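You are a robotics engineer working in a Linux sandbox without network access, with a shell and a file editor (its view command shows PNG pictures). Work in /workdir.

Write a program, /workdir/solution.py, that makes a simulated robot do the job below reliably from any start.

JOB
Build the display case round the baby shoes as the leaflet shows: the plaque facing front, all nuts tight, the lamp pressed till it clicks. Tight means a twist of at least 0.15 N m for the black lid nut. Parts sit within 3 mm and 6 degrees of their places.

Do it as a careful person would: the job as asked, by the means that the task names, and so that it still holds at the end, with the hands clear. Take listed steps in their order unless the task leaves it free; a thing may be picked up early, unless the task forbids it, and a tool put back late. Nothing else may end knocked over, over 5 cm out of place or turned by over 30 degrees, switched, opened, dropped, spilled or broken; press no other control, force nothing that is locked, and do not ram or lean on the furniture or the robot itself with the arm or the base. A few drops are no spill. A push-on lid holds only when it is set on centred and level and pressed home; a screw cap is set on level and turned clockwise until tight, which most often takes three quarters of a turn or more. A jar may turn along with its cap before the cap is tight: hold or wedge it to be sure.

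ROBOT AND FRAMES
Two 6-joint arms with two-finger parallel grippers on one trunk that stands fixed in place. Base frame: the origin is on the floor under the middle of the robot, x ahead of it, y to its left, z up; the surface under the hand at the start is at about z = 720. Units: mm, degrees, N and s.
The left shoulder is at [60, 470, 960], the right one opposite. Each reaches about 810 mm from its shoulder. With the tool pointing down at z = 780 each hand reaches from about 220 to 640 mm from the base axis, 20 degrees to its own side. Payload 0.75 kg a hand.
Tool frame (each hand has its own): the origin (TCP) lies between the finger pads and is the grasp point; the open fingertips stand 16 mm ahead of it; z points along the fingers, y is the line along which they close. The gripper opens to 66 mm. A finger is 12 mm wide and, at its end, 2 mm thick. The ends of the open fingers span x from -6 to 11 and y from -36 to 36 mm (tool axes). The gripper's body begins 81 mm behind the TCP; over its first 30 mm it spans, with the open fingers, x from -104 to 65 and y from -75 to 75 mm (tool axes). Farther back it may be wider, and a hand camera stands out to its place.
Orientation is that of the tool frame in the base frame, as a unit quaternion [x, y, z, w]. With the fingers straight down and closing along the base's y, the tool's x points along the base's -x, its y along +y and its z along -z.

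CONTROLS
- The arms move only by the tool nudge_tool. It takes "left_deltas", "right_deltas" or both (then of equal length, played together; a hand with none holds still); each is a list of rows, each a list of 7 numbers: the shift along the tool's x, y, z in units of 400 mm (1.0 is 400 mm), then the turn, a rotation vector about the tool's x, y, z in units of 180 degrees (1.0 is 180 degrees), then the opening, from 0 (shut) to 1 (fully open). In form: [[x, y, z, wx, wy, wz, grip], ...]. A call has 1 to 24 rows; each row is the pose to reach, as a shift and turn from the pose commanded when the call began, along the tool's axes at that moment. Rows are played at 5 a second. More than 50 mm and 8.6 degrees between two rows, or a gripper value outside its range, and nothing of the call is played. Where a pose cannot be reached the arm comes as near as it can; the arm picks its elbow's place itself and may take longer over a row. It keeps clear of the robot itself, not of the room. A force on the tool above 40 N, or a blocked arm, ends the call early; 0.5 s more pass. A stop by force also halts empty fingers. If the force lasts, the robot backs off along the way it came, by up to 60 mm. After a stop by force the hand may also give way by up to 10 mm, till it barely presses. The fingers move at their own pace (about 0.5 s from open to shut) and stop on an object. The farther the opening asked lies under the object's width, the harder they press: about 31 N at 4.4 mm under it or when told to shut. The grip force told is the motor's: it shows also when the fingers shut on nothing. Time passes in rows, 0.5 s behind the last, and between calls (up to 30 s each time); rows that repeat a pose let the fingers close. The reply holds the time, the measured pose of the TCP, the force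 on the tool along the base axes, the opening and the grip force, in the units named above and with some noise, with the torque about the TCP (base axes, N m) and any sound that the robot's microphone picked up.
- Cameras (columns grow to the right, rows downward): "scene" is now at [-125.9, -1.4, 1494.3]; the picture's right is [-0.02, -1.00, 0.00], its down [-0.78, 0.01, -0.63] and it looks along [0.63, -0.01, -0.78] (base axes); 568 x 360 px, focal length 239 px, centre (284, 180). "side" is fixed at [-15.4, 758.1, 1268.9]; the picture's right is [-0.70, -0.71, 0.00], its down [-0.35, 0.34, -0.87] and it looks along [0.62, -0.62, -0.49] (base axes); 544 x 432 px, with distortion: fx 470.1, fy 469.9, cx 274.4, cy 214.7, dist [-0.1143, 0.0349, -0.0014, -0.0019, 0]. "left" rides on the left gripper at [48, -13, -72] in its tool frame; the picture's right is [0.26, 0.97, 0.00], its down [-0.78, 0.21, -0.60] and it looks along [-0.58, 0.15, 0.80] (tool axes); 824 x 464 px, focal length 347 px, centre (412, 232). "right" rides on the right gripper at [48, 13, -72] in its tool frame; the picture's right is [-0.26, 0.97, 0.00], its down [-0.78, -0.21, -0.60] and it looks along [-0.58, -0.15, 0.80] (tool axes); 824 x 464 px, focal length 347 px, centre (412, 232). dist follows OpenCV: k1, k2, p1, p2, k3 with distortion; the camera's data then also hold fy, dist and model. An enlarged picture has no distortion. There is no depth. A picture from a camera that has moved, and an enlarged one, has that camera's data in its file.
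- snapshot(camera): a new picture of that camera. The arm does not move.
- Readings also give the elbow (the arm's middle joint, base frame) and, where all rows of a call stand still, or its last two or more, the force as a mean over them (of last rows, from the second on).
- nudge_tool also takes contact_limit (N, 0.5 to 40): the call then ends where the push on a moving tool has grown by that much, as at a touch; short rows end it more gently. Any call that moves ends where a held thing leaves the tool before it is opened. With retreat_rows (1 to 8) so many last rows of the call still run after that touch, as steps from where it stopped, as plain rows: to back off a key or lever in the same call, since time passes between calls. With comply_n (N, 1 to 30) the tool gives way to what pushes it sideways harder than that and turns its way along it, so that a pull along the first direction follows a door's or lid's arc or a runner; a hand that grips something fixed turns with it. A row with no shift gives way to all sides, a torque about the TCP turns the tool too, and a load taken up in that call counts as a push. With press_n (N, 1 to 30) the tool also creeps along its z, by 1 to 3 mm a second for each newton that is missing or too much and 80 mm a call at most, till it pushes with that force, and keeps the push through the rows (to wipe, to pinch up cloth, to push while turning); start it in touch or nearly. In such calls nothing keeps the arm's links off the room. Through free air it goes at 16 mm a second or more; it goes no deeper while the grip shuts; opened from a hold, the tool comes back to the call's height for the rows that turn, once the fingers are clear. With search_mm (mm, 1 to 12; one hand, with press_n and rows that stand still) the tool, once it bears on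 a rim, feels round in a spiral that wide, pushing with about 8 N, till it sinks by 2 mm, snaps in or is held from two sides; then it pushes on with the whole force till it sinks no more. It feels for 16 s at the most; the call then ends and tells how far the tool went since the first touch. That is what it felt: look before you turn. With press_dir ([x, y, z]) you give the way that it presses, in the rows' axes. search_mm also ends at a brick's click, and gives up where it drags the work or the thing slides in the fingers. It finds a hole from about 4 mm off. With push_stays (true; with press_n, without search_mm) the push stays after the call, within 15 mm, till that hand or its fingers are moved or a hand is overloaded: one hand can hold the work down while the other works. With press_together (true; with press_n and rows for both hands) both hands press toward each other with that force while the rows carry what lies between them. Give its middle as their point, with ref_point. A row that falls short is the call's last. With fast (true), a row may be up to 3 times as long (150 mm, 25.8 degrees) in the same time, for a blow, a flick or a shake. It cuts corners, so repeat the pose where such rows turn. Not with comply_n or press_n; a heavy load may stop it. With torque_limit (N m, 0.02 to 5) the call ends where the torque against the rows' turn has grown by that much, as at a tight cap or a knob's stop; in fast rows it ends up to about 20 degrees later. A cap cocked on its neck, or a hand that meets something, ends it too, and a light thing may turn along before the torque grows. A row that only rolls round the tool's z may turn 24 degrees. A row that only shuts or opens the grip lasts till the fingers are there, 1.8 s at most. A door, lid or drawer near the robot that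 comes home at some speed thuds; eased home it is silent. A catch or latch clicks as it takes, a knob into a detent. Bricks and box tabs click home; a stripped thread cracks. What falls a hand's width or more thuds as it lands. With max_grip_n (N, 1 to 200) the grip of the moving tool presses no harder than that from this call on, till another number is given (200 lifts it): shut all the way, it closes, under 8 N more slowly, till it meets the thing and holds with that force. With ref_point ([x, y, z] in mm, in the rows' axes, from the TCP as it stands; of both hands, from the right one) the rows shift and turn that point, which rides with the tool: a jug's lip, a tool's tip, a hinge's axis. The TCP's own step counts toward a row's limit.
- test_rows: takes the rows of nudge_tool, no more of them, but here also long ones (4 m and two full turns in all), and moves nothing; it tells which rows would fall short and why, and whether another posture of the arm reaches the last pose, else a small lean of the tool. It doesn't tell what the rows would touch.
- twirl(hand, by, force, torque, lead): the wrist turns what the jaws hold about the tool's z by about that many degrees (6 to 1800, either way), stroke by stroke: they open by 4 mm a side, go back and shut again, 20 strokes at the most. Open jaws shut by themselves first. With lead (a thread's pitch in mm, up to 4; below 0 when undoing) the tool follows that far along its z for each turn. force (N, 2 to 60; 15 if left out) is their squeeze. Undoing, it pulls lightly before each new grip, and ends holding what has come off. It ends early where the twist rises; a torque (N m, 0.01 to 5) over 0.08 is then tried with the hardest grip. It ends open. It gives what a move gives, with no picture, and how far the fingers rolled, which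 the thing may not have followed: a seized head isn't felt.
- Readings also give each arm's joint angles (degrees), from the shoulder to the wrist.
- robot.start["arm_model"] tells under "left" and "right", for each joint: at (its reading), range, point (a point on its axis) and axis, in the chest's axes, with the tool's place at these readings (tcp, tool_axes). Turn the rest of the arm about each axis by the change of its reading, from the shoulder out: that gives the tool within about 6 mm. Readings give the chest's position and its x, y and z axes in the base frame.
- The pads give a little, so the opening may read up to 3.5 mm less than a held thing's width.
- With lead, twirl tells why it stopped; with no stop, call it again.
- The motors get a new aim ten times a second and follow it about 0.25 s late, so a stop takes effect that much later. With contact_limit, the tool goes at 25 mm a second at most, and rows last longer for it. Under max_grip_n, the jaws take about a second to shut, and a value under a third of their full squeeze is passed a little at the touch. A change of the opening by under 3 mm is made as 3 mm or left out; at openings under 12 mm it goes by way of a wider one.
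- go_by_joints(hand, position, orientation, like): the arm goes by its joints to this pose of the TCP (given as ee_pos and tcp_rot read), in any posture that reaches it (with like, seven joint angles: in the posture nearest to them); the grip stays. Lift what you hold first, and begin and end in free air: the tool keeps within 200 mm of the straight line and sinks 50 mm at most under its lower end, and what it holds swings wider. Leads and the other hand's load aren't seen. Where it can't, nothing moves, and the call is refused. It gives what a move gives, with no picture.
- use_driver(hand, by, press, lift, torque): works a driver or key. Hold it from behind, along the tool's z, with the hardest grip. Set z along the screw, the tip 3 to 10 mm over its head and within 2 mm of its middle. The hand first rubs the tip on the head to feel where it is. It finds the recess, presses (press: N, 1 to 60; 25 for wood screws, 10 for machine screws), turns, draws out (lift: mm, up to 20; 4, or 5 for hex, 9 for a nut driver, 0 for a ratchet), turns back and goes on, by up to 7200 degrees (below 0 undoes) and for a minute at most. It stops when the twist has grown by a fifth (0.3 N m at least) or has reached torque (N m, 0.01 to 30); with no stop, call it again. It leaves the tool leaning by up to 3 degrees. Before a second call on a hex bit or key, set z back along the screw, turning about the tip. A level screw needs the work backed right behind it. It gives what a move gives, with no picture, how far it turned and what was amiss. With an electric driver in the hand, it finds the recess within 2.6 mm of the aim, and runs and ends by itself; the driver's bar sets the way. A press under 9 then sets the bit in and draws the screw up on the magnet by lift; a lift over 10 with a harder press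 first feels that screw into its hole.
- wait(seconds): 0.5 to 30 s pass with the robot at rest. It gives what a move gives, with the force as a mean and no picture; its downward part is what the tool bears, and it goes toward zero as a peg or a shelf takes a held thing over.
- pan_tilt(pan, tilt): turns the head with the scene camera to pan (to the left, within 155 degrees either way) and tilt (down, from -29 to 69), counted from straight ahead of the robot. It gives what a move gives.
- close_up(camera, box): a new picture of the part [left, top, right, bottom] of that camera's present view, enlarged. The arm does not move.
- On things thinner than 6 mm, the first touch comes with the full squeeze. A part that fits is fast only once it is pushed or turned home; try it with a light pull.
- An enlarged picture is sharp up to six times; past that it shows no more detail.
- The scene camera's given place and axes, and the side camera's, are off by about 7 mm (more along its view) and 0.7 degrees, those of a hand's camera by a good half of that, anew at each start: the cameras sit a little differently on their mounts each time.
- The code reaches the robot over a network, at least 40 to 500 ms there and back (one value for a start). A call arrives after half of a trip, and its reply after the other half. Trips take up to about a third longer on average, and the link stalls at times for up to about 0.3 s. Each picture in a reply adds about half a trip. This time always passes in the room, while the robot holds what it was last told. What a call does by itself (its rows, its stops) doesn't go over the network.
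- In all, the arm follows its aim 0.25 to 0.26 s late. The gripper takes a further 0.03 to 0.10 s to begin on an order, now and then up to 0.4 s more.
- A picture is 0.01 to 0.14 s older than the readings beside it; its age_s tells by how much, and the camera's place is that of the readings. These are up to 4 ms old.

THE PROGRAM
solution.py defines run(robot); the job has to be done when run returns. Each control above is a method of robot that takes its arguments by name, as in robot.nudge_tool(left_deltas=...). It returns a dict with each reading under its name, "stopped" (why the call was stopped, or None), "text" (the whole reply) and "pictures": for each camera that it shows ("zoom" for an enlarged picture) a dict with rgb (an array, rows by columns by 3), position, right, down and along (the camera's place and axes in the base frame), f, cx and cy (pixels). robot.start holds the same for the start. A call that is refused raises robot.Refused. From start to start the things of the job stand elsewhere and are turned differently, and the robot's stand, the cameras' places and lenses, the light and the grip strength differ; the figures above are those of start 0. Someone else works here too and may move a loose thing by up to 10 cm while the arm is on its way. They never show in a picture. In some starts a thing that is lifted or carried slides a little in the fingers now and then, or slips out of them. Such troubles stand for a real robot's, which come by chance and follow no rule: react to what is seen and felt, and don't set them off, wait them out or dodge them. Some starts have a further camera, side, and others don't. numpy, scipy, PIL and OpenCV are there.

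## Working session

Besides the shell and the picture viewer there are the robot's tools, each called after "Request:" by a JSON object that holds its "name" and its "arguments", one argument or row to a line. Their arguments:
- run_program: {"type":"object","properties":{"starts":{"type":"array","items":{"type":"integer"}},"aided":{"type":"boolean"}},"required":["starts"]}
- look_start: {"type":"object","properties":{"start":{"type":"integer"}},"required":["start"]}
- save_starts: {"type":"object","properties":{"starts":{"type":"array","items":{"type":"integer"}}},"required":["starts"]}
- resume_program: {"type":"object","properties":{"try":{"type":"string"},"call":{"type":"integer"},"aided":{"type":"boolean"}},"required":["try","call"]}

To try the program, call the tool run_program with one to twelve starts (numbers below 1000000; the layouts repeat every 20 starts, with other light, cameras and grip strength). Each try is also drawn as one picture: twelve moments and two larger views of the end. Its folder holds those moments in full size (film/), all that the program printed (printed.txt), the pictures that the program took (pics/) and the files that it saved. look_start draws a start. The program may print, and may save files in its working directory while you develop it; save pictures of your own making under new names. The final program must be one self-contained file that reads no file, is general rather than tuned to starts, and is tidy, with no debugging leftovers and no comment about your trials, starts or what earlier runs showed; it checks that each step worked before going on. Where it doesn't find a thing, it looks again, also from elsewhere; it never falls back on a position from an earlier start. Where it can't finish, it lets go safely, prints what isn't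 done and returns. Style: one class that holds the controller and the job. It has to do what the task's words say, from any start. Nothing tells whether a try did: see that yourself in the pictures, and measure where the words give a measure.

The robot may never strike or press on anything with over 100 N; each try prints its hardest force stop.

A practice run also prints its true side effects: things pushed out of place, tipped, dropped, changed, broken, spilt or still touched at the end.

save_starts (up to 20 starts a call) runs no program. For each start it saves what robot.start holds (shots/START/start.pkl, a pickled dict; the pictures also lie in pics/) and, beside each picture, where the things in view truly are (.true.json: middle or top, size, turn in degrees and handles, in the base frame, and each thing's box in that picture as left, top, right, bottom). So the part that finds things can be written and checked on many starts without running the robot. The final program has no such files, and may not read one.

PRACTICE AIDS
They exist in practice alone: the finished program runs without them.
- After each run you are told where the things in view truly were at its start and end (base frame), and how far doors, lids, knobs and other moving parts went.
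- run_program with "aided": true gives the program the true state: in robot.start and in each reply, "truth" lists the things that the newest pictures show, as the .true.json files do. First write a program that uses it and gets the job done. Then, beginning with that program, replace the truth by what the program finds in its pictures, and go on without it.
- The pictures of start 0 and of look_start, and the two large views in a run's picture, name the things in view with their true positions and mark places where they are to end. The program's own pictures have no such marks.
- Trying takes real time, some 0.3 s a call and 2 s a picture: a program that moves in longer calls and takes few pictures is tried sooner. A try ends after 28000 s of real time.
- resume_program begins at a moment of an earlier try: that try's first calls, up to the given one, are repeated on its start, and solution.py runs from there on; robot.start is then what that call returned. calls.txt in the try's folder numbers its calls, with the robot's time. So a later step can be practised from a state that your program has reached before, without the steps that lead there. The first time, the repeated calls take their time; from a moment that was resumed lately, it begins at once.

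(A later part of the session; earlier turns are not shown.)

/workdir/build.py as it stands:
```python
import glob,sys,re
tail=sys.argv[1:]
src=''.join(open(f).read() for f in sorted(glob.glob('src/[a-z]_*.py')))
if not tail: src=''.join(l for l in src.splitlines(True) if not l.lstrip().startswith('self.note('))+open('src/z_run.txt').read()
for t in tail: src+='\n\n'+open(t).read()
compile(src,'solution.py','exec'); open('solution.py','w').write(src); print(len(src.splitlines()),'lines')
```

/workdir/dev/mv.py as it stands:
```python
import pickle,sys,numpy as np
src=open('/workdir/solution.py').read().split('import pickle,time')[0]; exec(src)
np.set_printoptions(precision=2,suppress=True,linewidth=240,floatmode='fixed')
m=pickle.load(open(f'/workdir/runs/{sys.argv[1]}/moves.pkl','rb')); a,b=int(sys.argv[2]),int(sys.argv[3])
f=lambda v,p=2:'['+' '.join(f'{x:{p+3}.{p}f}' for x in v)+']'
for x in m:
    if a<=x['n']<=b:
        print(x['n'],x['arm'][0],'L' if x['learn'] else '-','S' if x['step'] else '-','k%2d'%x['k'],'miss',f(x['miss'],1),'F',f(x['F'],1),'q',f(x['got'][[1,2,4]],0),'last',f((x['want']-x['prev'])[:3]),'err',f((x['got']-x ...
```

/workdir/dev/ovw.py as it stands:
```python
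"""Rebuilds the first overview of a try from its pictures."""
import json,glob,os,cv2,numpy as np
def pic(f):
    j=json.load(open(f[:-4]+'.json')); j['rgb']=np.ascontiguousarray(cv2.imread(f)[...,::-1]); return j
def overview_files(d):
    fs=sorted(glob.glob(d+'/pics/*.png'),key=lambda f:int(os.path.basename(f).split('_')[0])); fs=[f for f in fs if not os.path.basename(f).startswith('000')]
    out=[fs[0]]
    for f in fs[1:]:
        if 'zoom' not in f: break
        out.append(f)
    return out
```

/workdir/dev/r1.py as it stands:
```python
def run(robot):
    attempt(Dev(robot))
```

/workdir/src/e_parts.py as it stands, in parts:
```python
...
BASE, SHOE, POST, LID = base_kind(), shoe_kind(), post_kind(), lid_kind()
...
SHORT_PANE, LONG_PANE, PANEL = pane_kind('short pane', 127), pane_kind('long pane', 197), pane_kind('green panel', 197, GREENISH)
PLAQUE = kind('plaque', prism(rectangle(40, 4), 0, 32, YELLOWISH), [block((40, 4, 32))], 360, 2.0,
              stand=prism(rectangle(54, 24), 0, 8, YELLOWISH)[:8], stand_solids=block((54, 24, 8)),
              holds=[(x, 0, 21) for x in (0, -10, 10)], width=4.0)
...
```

```bash
cd /workdir && python3 dev/test_plan.py 2>&1 | cut -c1-420; cat dev/test_survey2.py | head -40
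```

```text
(0, 0) 12.9 shoe:r-45@42>l+20/6 shoe:r-45@42>l-10@-15/7 plaq:r-25@10/3 cube:r-25/8 RELAY cube:l-30/4 post:l+40d/7 post:l-25/2 post:l-35/3 post:l+50d/9 gree:r-45@60>l-30@-15/18 shor:r-30@45>l-25@-15/5 shor:r-25@15/4 long:r-35@30/5 lid:l+5/0 nut:l-35/4 Tr45x11 nut:l+5/2 Tl0x20 nut:l-10/3 Tr15x20 nut:l+0/2 Tl0x20 lamp:l+5/1
(-50, 0) 14.6 shoe:r-45@42>l+20/6 shoe:r-25@42/6 plaq:r-15@10/2 cube:r-30/4 post:l-35/3 post:l-20/1 post:l-35/3 post:l+35d/6 gree:r-25@45>l-30@-15/7 shor:r-35@45>l-20@-15/5 shor:r-10@15/2 long:r-30/2 lid:l+0/0 nut:l-30/3 Tr40x14 nut:l+0/2 Tl0x20 nut:l+5/2 Tr0x20 nut:l+0/2 Tl0x20 lamp:l+0/1
(-50, -50) 18.7 shoe:r-35@15/4 shoe:r-20@15/4 plaq:r+0/1 cube:r+15/2 post:r-40/4 post:l-20/1 post:l-30/2 post:l-50/5 gree:r-20@45>l-35@-15/6 shor:r-30@45>l-25@-15/5 shor:r+0/1 long:r-15/1 lid:l+5/0 nut:l-40/4 Tr30x17 nut:l+0/2 Tl0x20 nut:l-15/3 Tr0x20 nut:l+0/2 Tl0x20 lamp:l+5/1
(-50, -100) 21.3 shoe:r-25@15/3 shoe:r+10@15/3 plaq:r+5@-10/1 cube:r+10/1 post:r-30/2 post:l-30/2 post:r-40/4 post:l-40/4 gree:r-25@30/4 shor:r-30@45>l-25@-15/5 shor:r+0/0 long:r+5/0 lid:l-15/1 nut:l+45/7 Tr10x20 nut:l-10/2 Tl10x20 nut:l-25/3 Tr0x20 nut:l+0/2 Tl0x20 lamp:l-20/2
(-50, -150) 22.5 shoe:r-20/2 shoe:r+5/2 plaq:r-15@-10/1 cube:r-5/1 post:r-20/1 post:l-40/4 post:r-30/2 post:r+35d/5 gree:r-15@15/3 shor:r-35@15/5 shor:r+0/0 long:r+0/0 lid:l-25/1 nut:l-10/8 RELAY nut:r-15/3 Tr0x20 nut:l-15/3 Tl30x17 nut:l-40/4 Tr0x20 nut:l+0/2 Tl0x20 lamp:l-25/3
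(-100, 0) 14.4 shoe:l+25/4 shoe:r-20@30/5 plaq:r+5@-10/2 cube:r-20/3 post:l-25/1 post:l-10/0 post:l-20/1 post:l-35/3 gree:r-10@45>l-35@-30/6 shor:r-30@45>l-25@-15/5 shor:r-5/1 long:r-20/1 lid:l+0/0 nut:l-20/3 Tr30x17 nut:l+0/2 Tl0x20 nut:l+0/2 Tr0x20 nut:l-5/2 Tl0x20 lamp:l+0/1
(-100, -50) 16.3 shoe:r-25@15/3 shoe:r-10@15/3 plaq:r+0@-10/1 cube:r+10/1 post:r-30/2 post:l-5/0 post:l-20/1 post:l-35/3 gree:r-25@30/4 shor:r-30@45>l-25@-15/5 shor:r+0/0 long:r-10/0 lid:l+0/0 nut:l-30/3 Tr5x20 nut:l+0/2 Tl0x20 nut:l-10/2 Tr0x20 nut:l+0/2 Tl0x20 lamp:l+0/1
(-100, -100) 16.5 shoe:r-20/2 shoe:r-5/2 plaq:r-15@-10/1 cube:r-5/1 post:r-15/1 post:l-15/1 post:r-30/2 post:l-30/2 gree:r-15@15/2 shor:r-40@45>l-15@-15/5 shor:r+0/0 long:r+0/0 lid:l+5/0 nut:l-40/5 Tr0x20 nut:l+0/2 Tl0x20 nut:l-20/3 Tr0x20 nut:l+0/2 Tl0x20 lamp:l+5/2
(-100, -150) 20.0 shoe:r-5/1 shoe:r+0/1 plaq:r-15@-10/1 cube:r-10/1 post:r-5/0 post:l-30/2 post:r-20/1 post:r-35/3 gree:r-5@-15/1 shor:r-25@15/3 shor:r+0/0 long:r+0/0 lid:l-15/1 nut:l+0/7 RELAY nut:r+5/2 Tr0x20 nut:l-10/2 Tl5x20 nut:l-35/4 Tr0x20 nut:l+0/2 Tl0x20 lamp:l-20/2
(-100, -200) 16.5 shoe:r+0/0 shoe:r+0/1 plaq:r-15@-10/1 cube:r-10/1 post:r+0/0 post:r-20/1 post:r-20/1 post:r-35/3 gree:r+0/0 shor:r-5/1 shor:r+0/0 long:r+0/0 lid:l-30/2 nut:r+25/4 Tr0x20 nut:l-15/3 Tl30x17 nut:l-45/5 Tr0x20 nut:l+0/2 Tl0x20 lamp:l-30/3
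(-150, -50) 27.0 shoe:r-20/2 shoe:r+10@15/2 plaq:r-5/1 cube:r+5/1 post:r-15/1 post:l+0/0 post:l+10/0 post:l-20/1 gree:r-15@-15/2 shor:r-30@45>l-25@-15/5 shor:r+0/0 long:r+5/0 lid:l+0/0 nut:l-20/3 Tr0x20 nut:l+0/2 Tl0x20 nut:l-5/2 Tr0x20 nut:l-10/2 Tl0x20 lamp:l+0/1
(-150, -100) 16.9 shoe:r+5@15/1 shoe:r+0/2 plaq:r-15@-10/1 cube:r-10/1 post:r-5/0 post:l-5/0 post:r-20/1 post:l-20/1 gree:r-5@-15/1 shor:r-30@45>l-25@-15/5 shor:r+0/0 long:r+0/0 lid:l+0/0 nut:l-30/4 Tr0x20 nut:l+0/2 Tl0x20 nut:l-15/3 Tr0x20 nut:l+0/2 Tl0x20 lamp:l+0/1
(-150, -200) 20.3 shoe:r+0/1 shoe:r+0/1 plaq:r-15@-10/1 cube:r-10/1 post:r+0/0 post:r-15/1 post:r-10/0 post:r-25/1 gree:r+0/0 shor:r+0/0 shor:r+0/0 long:r+0/0 lid:l-20/1 nut:r+20/4 Tr0x20 nut:l-10/2 Tl10x20 nut:l-40/5 Tr0x20 nut:l+0/2 Tr0x20 lamp:r-5/2
import sys,time,glob,pickle
sys.path.insert(0,'/workdir/dev'); sys.path.insert(0,'/workdir')
from ovw import pic,overview_files
src=''.join(open(f).read() for f in sorted(glob.glob('/workdir/src/[a-h]_*.py'))); exec(compile(src,'sol','exec'))
np.set_printoptions(precision=1,suppress=True,linewidth=200)
start=pickle.load(open('/workdir/shots/0/start.pkl','rb'))
class T(DisplayCase):
    def note(self,*a): pass
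    def overview(self):
        v=self.v; self.head=self.admit(node(None,v.pose,name='scene',view=v),[7,7,10,.7,.7,.7]); v.camera=self.head
        for a in self.arms:
            a.joints=backward(a.shoulder,shift(300,520*a.side,1020)@DOWN)
            for s,ax,q in zip(a.seats,JOINT_AXES,a.joints): s.turn=spin(ax,q)
        return v
    def believe(self,fit): self.m=getattr(self,'m',[])+[round(float(fit.match),2)]; super().believe(fit)
NOM={'shoe':[(-75,-235),(3,-235)],'plaque':[(-2,-365)],'post':[(145,y) for y in(-90,-30,30,90)],'short pane':[(63,-270),(98,-270)],'long pane':[(133,-270)],'green panel':[(168,-270)],'lid':[(78,280)]}
ims=[]
for d in sum([sorted(glob.glob('/workdir/runs/'+a)) for a in sys.argv[1:]],[]):
    V=[as_view(pic(f)) for f in overview_files(d)]; v=mosaic(V[0],V[1:]); j=T(Record(start=start)); j.v=v; t=time.time(); j.survey()
    print(d[-12:],round(time.time()-t,1),'lost',[t.kind.name for t in j.lost],j.m)
    for th in j.things[2:]:
        c=apply(inverse(where(j.base)),where(th)[:3,3])
        if th.kind.name in NOM:
            e=min(np.linalg.norm(c[:2]-n) for n in NOM[th.kind.name])
            if e>3: print('    ',th.kind.name,c,round(e,1))
    im=np.ascontiguousarray(v.image[...,::-1]); to=inverse(where(j.head))
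    for th in j.things:
        for u in visible_samples(v,th.kind.model,to@where(th),NOTHING,3).pixels.round().astype(int): im[u[1],u[0]]=(0,0,255)
    v.pose=where(j.head); u=pixels_of(v,apply(where(j.mat),[[-220,520,0],[-220,-520,0],[170,0,90]])).astype(int); cv2.imwrite(f'/tmp/sv{d[-3:]}.png',im[max(0,u[2,1]):u[0,1],max(0,u[0,0]):u[1,0]])
```

```bash
cd /workdir && awk -F'[][ ]' '$2>=1590 && $2<=1662' runs/017_start218/log.txt | grep -v "see .* \(base\|post\)" | cut -c1-250; python3 dev/sheet.py /tmp/a.jpg runs/017_start218 1638 1640 1647 1655 -c 2 -s 1
```

```text
[1591 t1571]      see right nut ok m0.84 n79 [ 0.7 -2.4  2.1 -0.   0.1 -0.3] sd [0.1 0.3 0.2 0.3 0.4 0.9]
[1597 t1578]    CALL nudge_tool {'torque_limit': 0.18} stopped stopped in row 6 (right hand): the torque grew by the amount asked; the commanded pose is now the measured one right joints allow a turn about the tool's z of: [230.0, -110.0] | stopped i
[1597 t1578]   stroke 30.21 1892.92 z [ 0.2 -0.1  0.   0.   0.   0. ] gap 20.4 [-6.0, -4.2, 0.5] [-0.05, -0.07, -0.05] stopped in row 6 (right hand): the torque grew by the amount asked; the commanded pose is now the measured one
[1599 t1581] PLAN nut [ 70.  105.   81.5] left tilt 0.0 hold [0.  0.  7.5] cost 2.11  
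[1603 t1590]      see left nut ok m0.85 n78 [-0.3  1.8  4.1 -0.4  0.1 -7.2] sd [0.1 0.1 0.5 0.5 0.5 2.3]
[1605 t1592]      see left nut ok m0.74 n85 [-1.2  0.5  2.9  0.2 -0.1  4. ] sd [0.1 0.1 0.2 0.4 0.4 1.7]
[1610 t1598]   closed off [-1.5  0.6 -1.7 -0.2  0.1  0.4] gap 20.9 force 24.6
[1612 t1599]      see left nut ok m0.51 n80 [-1.   0.3  2.7 -0.2 -1.1  1.6] sd [0.2 0.1 0.2 0.5 0.6 0.9]
[1614 t1602]      see scene nut ok m0.58 n20 [ 0.1  0.7 -0.6  0.1 -0.  -0. ] sd [8.8 2.6 8.5 1.2 1.3 1. ]
[1615 t1602]      see left nut ok m0.51 n80 [-1.2  0.3  2.8 -0.1 -0.2  1.6] sd [0.2 0.1 0.2 0.5 0.5 0.9]
[1617 t1604]      see scene nut ok m0.59 n20 [ 2.   0.7 -2.6 -0.1 -0.5 -0. ] sd [8.3 2.5 8.4 1.1 1.  1. ]
[1618 t1604]      see left nut ok m0.51 n80 [-1.3  0.3  2.6 -0.   0.3  1.7] sd [0.1 0.1 0.2 0.5 0.5 0.9]
[1621 t1608]   hop 0 aim [0. 0.] landed [ 1.7 -3.8  3.4] F [-1.9, 0.3, 12.4] grip [-1.4 -0.  -2.1 -0.3 -1.2 -0.1]
[1624 t1611]   hop 1 aim [0. 0.] landed [ 1.1 -2.1  3.4] F [-5.8, 3.9, 9.6] grip [-1.4 -0.  -2.1 -0.3 -1.2 -0.1]
[1627 t1614]   hop 2 aim [0. 0.] landed [ 0.1 -0.1 -2.5] F [3.5, -1.2, 6.1] grip [-1.4 -0.  -2.1 -0.3 -1.2 -0.1]
[1628 t1616]   lower 1.5 [ 0.2 -0.1  3.5 -0.  -0.   0.1] F [1.6, -0.3, 6.1]
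[1628 t1616] seated [ 0.2 -0.1  3.5 -0.  -0.   0.1]
[1633 t1620]      see scene nut ok m0.92 n44 [-4.6 -1.1  3.7 -0.1 -0.1  0. ] sd [4.9 1.4 5.  1.  0.9 1.8]
[1634 t1620]      see left nut ok m0.73 n84 [0.3 0.3 1.9 0.3 0.2 4.2] sd [0.1 0.1 0.4 0.5 0.5 1.5]
[1634 t1620]   seen True
[1634 t1620] released [ 0.6 -0.2  3.4  0.1  0.2  3.1]
[1634 t1620] TURN left tilt -0.0 rows 20
[1636 t1624]      see left nut ok m0.63 n86 [ 0.4 -0.8  3.   0.6 -0.3  1.2] sd [0.1 0.1 0.4 0.6 0.5 0.9]
[1638 t1625]      see left nut ok m0.60 n84 [-0.2 -0.9  2.   0.1 -0.   1.7] sd [0.1 0.1 0.3 0.6 0.5 0.9]
[1644 t1636]   stroke 149.66 0.0 z [ 0.4 -0.   4.7  0.  -0.  -0. ] gap 20.9 [4.3, -3.2, -0.4] [-0.06, -0.01, 0.08] None
[1647 t1642]      see left nut NO m0.17 n84 [ 0.3 -0.3  0.6 -0.3  1.4 -0. ] sd [0.2 0.2 0.5 0.6 0.5 0.9]
[1651 t1646] SETBACK the fingers missed the nut
[1653 t1649] TURN left tilt -0.0 rows 20
[1655 t1651]      see left nut NO m0.25 n85 [-0.7 -1.1  2.9  0.   1.3 -0. ] sd [0.2 0.2 0.5 0.6 0.6 0.9]
[1657 t1652]      see left nut NO m0.21 n85 [-1.9 -1.2  4.8 -0.6 -0.2  0.4] sd [0.2 0.2 0.5 0.6 0.6 0.9]Traceback (most recent call last):
  File "/workdir/dev/sheet.py", line 12, in <module>
    if raw or not os.path.exists(f): f=sorted(glob.glob(f'{d}/pics/{int(t):03d}_*.png')+glob.glob(f'{d}/pics/{int(t):04d}_*.png'))[0]
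                                       ~~~~~~~~~~~~~~~~~~~~~~~~~~~~~~~~~~~~~~~~~~~~~~~~~~~~~~~~~~~~~~~~~~~~~~~~~~~~~~~~~~~~~~~~~~~^^^
IndexError: list index out of range
```

View /tmp/a.jpg

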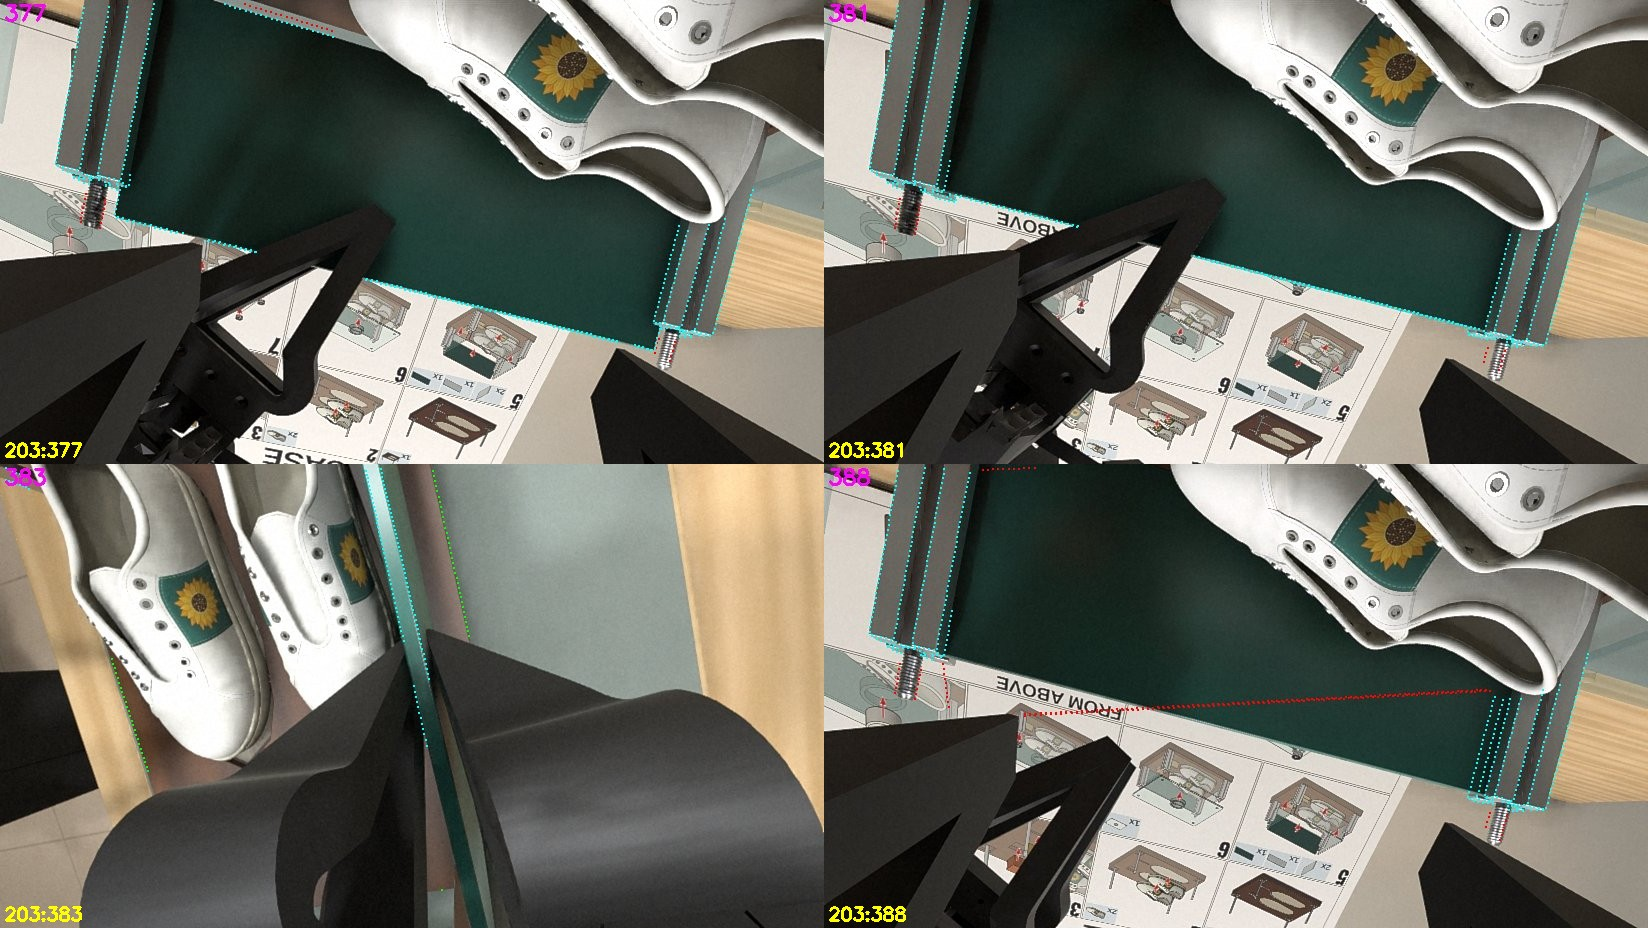

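```bash
cd /workdir && python3 dev/sheet.py /tmp/a.jpg runs/017_start218 1618 1638 1647 1655 -c 2 -s 1; python3 dev/mv.py 017_start218 1618 1650 | cut -c1-220; grep -i -A8 "side effect" runs/017_start218/printed.txt | head
```

```text
1619 l L S k 1 miss [ 9.1 -1.1  6.8] F [ 4.2 -4.1  0.0] q [ 47  52  77] last [ 0.10 -0.54  3.71] err [ 0.35  0.63 -2.52  0.27  0.58] lag [ 1.15  6.21 -8.15] tr [ 4.96  4.78] [-3.80 -5.23]
1620 l L S k 1 miss [ 3.4 -4.6  3.1] F [ 6.3 -3.6  0.5] q [ 47  53  77] last [-0.35 -0.51  2.77] err [-0.13  0.62 -1.77 -0.15  0.42] lag [ 1.93  6.57 -8.30] tr [ 5.33  4.96] [-4.25 -6.13]
1621 l - S k 4 miss [ 1.4 -3.7  3.5] F [-1.9  0.3 12.4] q [ 47  55  75] last [ 0.00  0.03  0.05] err [-0.22  0.04 -0.76 -0.04  0.03] lag [ 1.26  4.64 -8.18] tr [ 5.69  5.15] [-4.70 -7.03]
1622 l - S k 1 miss [ 9.5 -3.7 13.4] F [-5.3  3.1 -1.1] q [ 47  51  78] last [ 0.22 -0.58  0.02] err [ 0.11  0.53 -3.61  0.39  1.46] lag [ 1.09  6.82 -7.99] tr [ 5.69  5.15] [-4.70 -7.03]
1623 l L S k 1 miss [ 1.9 -2.0 -1.3] F [ 7.3 -4.4  0.2] q [ 47  54  76] last [-0.11 -0.42  3.87] err [-0.06  0.64 -0.95  0.01  0.16] lag [ 1.92  6.95 -8.36] tr [ 5.69  5.15] [-4.70 -7.03]
1624 l - S k 4 miss [ 0.9 -2.1  3.4] F [-5.8  3.9  9.6] q [ 47  55  75] last [ 0.00  0.03  0.05] err [-0.13 -0.17 -0.36  0.02  0.01] lag [ 1.32  4.63 -8.33] tr [ 6.06  5.33] [-4.97 -7.57]
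1625 l - S k 1 miss [ 5.5 -1.1  7.3] F [-0.2 -1.1 -3.3] q [ 47  53  77] last [ 0.13 -0.36 -0.41] err [ 0.29  0.02 -1.47 -0.18  0.39] lag [ 1.25  6.71 -6.00] tr [ 6.06  5.33] [-4.97 -7.57]
1626 l L S k 1 miss [ 1.3  2.6 -2.9] F [ 5.8 -2.7 10.0] q [ 47  55  76] last [-0.29  0.10  1.72] err [ 0.21  0.21  0.17  0.27 -0.20] lag [ 2.15  4.88 -7.80] tr [ 6.06  5.33] [-4.97 -7.57]
1627 l - S k 4 miss [ 0.1 -0.1 -2.5] F [ 3.5 -1.2  6.1] q [ 47  56  75] last [ 0.00  0.03  0.05] err [ 0.02  0.25  0.01 -0.06 -0.19] lag [ 1.56  5.17 -7.85] tr [ 6.12  5.45] [-4.91 -7.46]
1628 l - S k 2 miss [ 0.2 -0.1  2.0] F [ 1.6 -0.3  6.1] q [ 47  56  75] last [-0.00  0.00  0.08] err [ 0.01 -0.09 -0.21 -0.02  0.27] lag [ 1.62  5.58 -8.08] tr [ 6.12  5.45] [-4.91 -7.46]
1631 l - S k 3 miss [ 5.4 -5.4  8.0] F [-0.3 -0.5 -2.5] q [ 47  49  81] last [ 0.00 -0.14 -0.50] err [-0.10  0.81 -3.04 -0.12  1.13] lag [ 1.41  7.52 -7.47] tr [ 6.12  5.45] [-4.91 -7.46]
1635 l L S k13 miss [ 7.5 -0.0 -11.4] F [-2.1  0.5 -2.1] q [ 46  51  80] last [ 0.00  0.00  0.00] err [ 0.54  2.73 -2.86 -0.29  0.73] lag [ 1.51  6.57 -6.79] tr [ 4.28  3.81] [-3.44 -5.22]
1637 l L S k 2 miss [ 3.3 -0.1 -7.6] F [10.6 -6.4  0.0] q [ 46  55  77] last [-0.12 -0.35  1.00] err [ 0.16  1.36 -1.07  0.08  0.01] lag [ 1.87  6.93 -7.32] tr [ 4.96  4.49] [-4.11 -5.90]
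1639 l L S k 2 miss [ 2.5 -1.1  1.9] F [ 6.5 -3.7  1.0] q [ 46  56  75] last [-0.04 -0.05  0.57] err [ 0.13  0.44 -1.20 -0.21  0.58] lag [ 1.91  6.82 -8.08] tr [ 5.76  4.89] [-4.42 -6.50]
1640 l L S k 3 miss [ 1.2 -0.1 -1.5] F [ 1.8 -1.2  1.8] q [ 46  58  73] last [-0.02  0.00  0.23] err [ 0.08  0.02  0.25 -0.06 -0.65] lag [ 1.67  5.50 -7.32] tr [ 6.01  5.02] [-4.76 -7.20]
1641 l L S k 1 miss [ 8.6 -4.9 17.0] F [-4.6  3.3 -0.3] q [ 46  55  75] last [-0.08 -0.05 -0.20] err [ 0.10 -0.12 -3.08 -0.04  1.27] lag [ 2.01  6.00 -7.30] tr [ 6.01  5.01] [-4.68 -7.02]
1642 l L S k 1 miss [ 2.7 -0.2  1.3] F [ 2.5 -1.3 10.1] q [ 46  57  73] last [-0.10  0.10  3.12] err [ 0.08  0.18 -0.58  0.18  0.02] lag [ 2.06  4.47 -8.44] tr [ 5.93  4.96] [-5.58 -7.47]
1644 l - S k20 miss [-1.7  1.3 -1.5] F [ 4.3 -3.2 -0.4] q [ 45  60  72] last [-0.02 -0.11  0.22] err [-0.04 -0.61  1.45  0.14 -1.05] lag [ 1.62  6.20 -7.13] tr [ 5.98  5.06] [-5.74 -7.80]
1646 l L S k20 miss [-3.2  0.4 -6.3] F [ 8.9 -7.5 -1.2] q [ 45  60  72] last [ 0.02 -0.11  0.21] err [-0.07  0.08  1.09 -0.25 -0.74] lag [ 1.22  6.71 -7.11] tr [ 5.98  5.06] [-5.74 -7.80]
1648 l L S k 1 miss [ 6.4 -1.9  8.1] F [-1.4  0.7 -2.3] q [ 45  57  73] last [ 0.05 -0.05 -1.22] err [ 0.20 -0.11 -1.37  0.06  0.07] lag [ 1.16  6.55 -6.36] tr [ 6.02  5.08] [-5.41 -7.14]
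1649 l L S k 1 miss [-2.2  1.1 -7.2] F [ 3.6 -2.8 10.6] q [ 46  59  72] last [-0.19  0.11  1.38] err [-0.08  0.28  0.88  0.12 -0.67] lag [ 1.98  4.68 -7.08] tr [ 5.95  5.04] [-6.23 -7.55]
1650 l L S k 1 miss [ 0.8 -0.9  1.0] F [-1.7  0.8 -2.5] q [ 46  58  73] last [ 0.08 -0.29 -0.87] err [-0.02  0.14 -0.47 -0.04  0.21] lag [ 1.04  6.83 -6.01] tr [ 6.04  5.21] [-5.96 -7.02]
```

View /tmp/a.jpg

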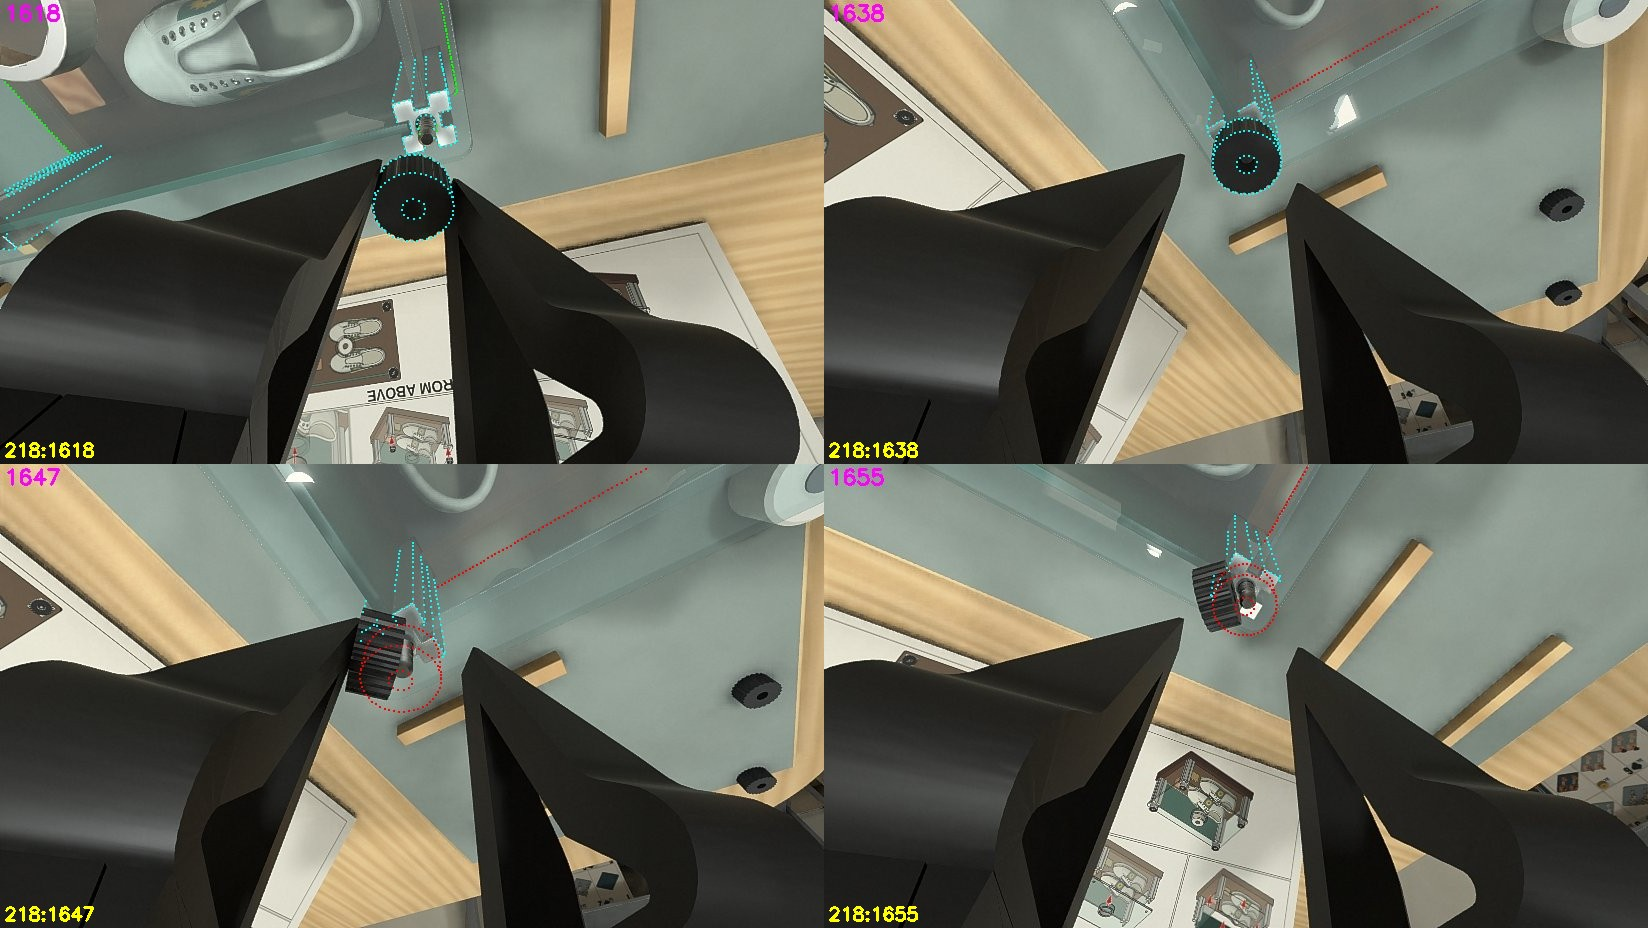

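```bash
cd /workdir && cat > /tmp/t.py <<'EOF'
import glob
def L(d):
    g={}; exec(''.join(open(f).read() for f in sorted(glob.glob(f'/workdir/{d}/[a-e]_*.py'))),g); return g
a,b=L('src'),L('src_old3')
import numpy as np
for k in 'SHORT_PANE LONG_PANE PANEL LID PLAQUE POST SHOE'.split():
    print(k,[np.allclose(getattr(a[k],f),getattr(b[k],f)) if getattr(a[k],f).shape==getattr(b[k],f).shape else 'shape' for f in('portrait','mark','model')])
EOF
python3 /tmp/t.py; python3 build.py dev/log.py dev/r1.py; du -sh runs; df -h /workdir | tail -1
```

```text
SHORT_PANE [True, True, False]
LONG_PANE [True, True, False]
PANEL [True, True, True]
LID [True, True, True]
PLAQUE [True, True, True]
POST [True, True, True]
SHOE [True, True, True]
1858 lines
4.2G	runs
/dev/vda        252G  6.4G   75G   8% /
```

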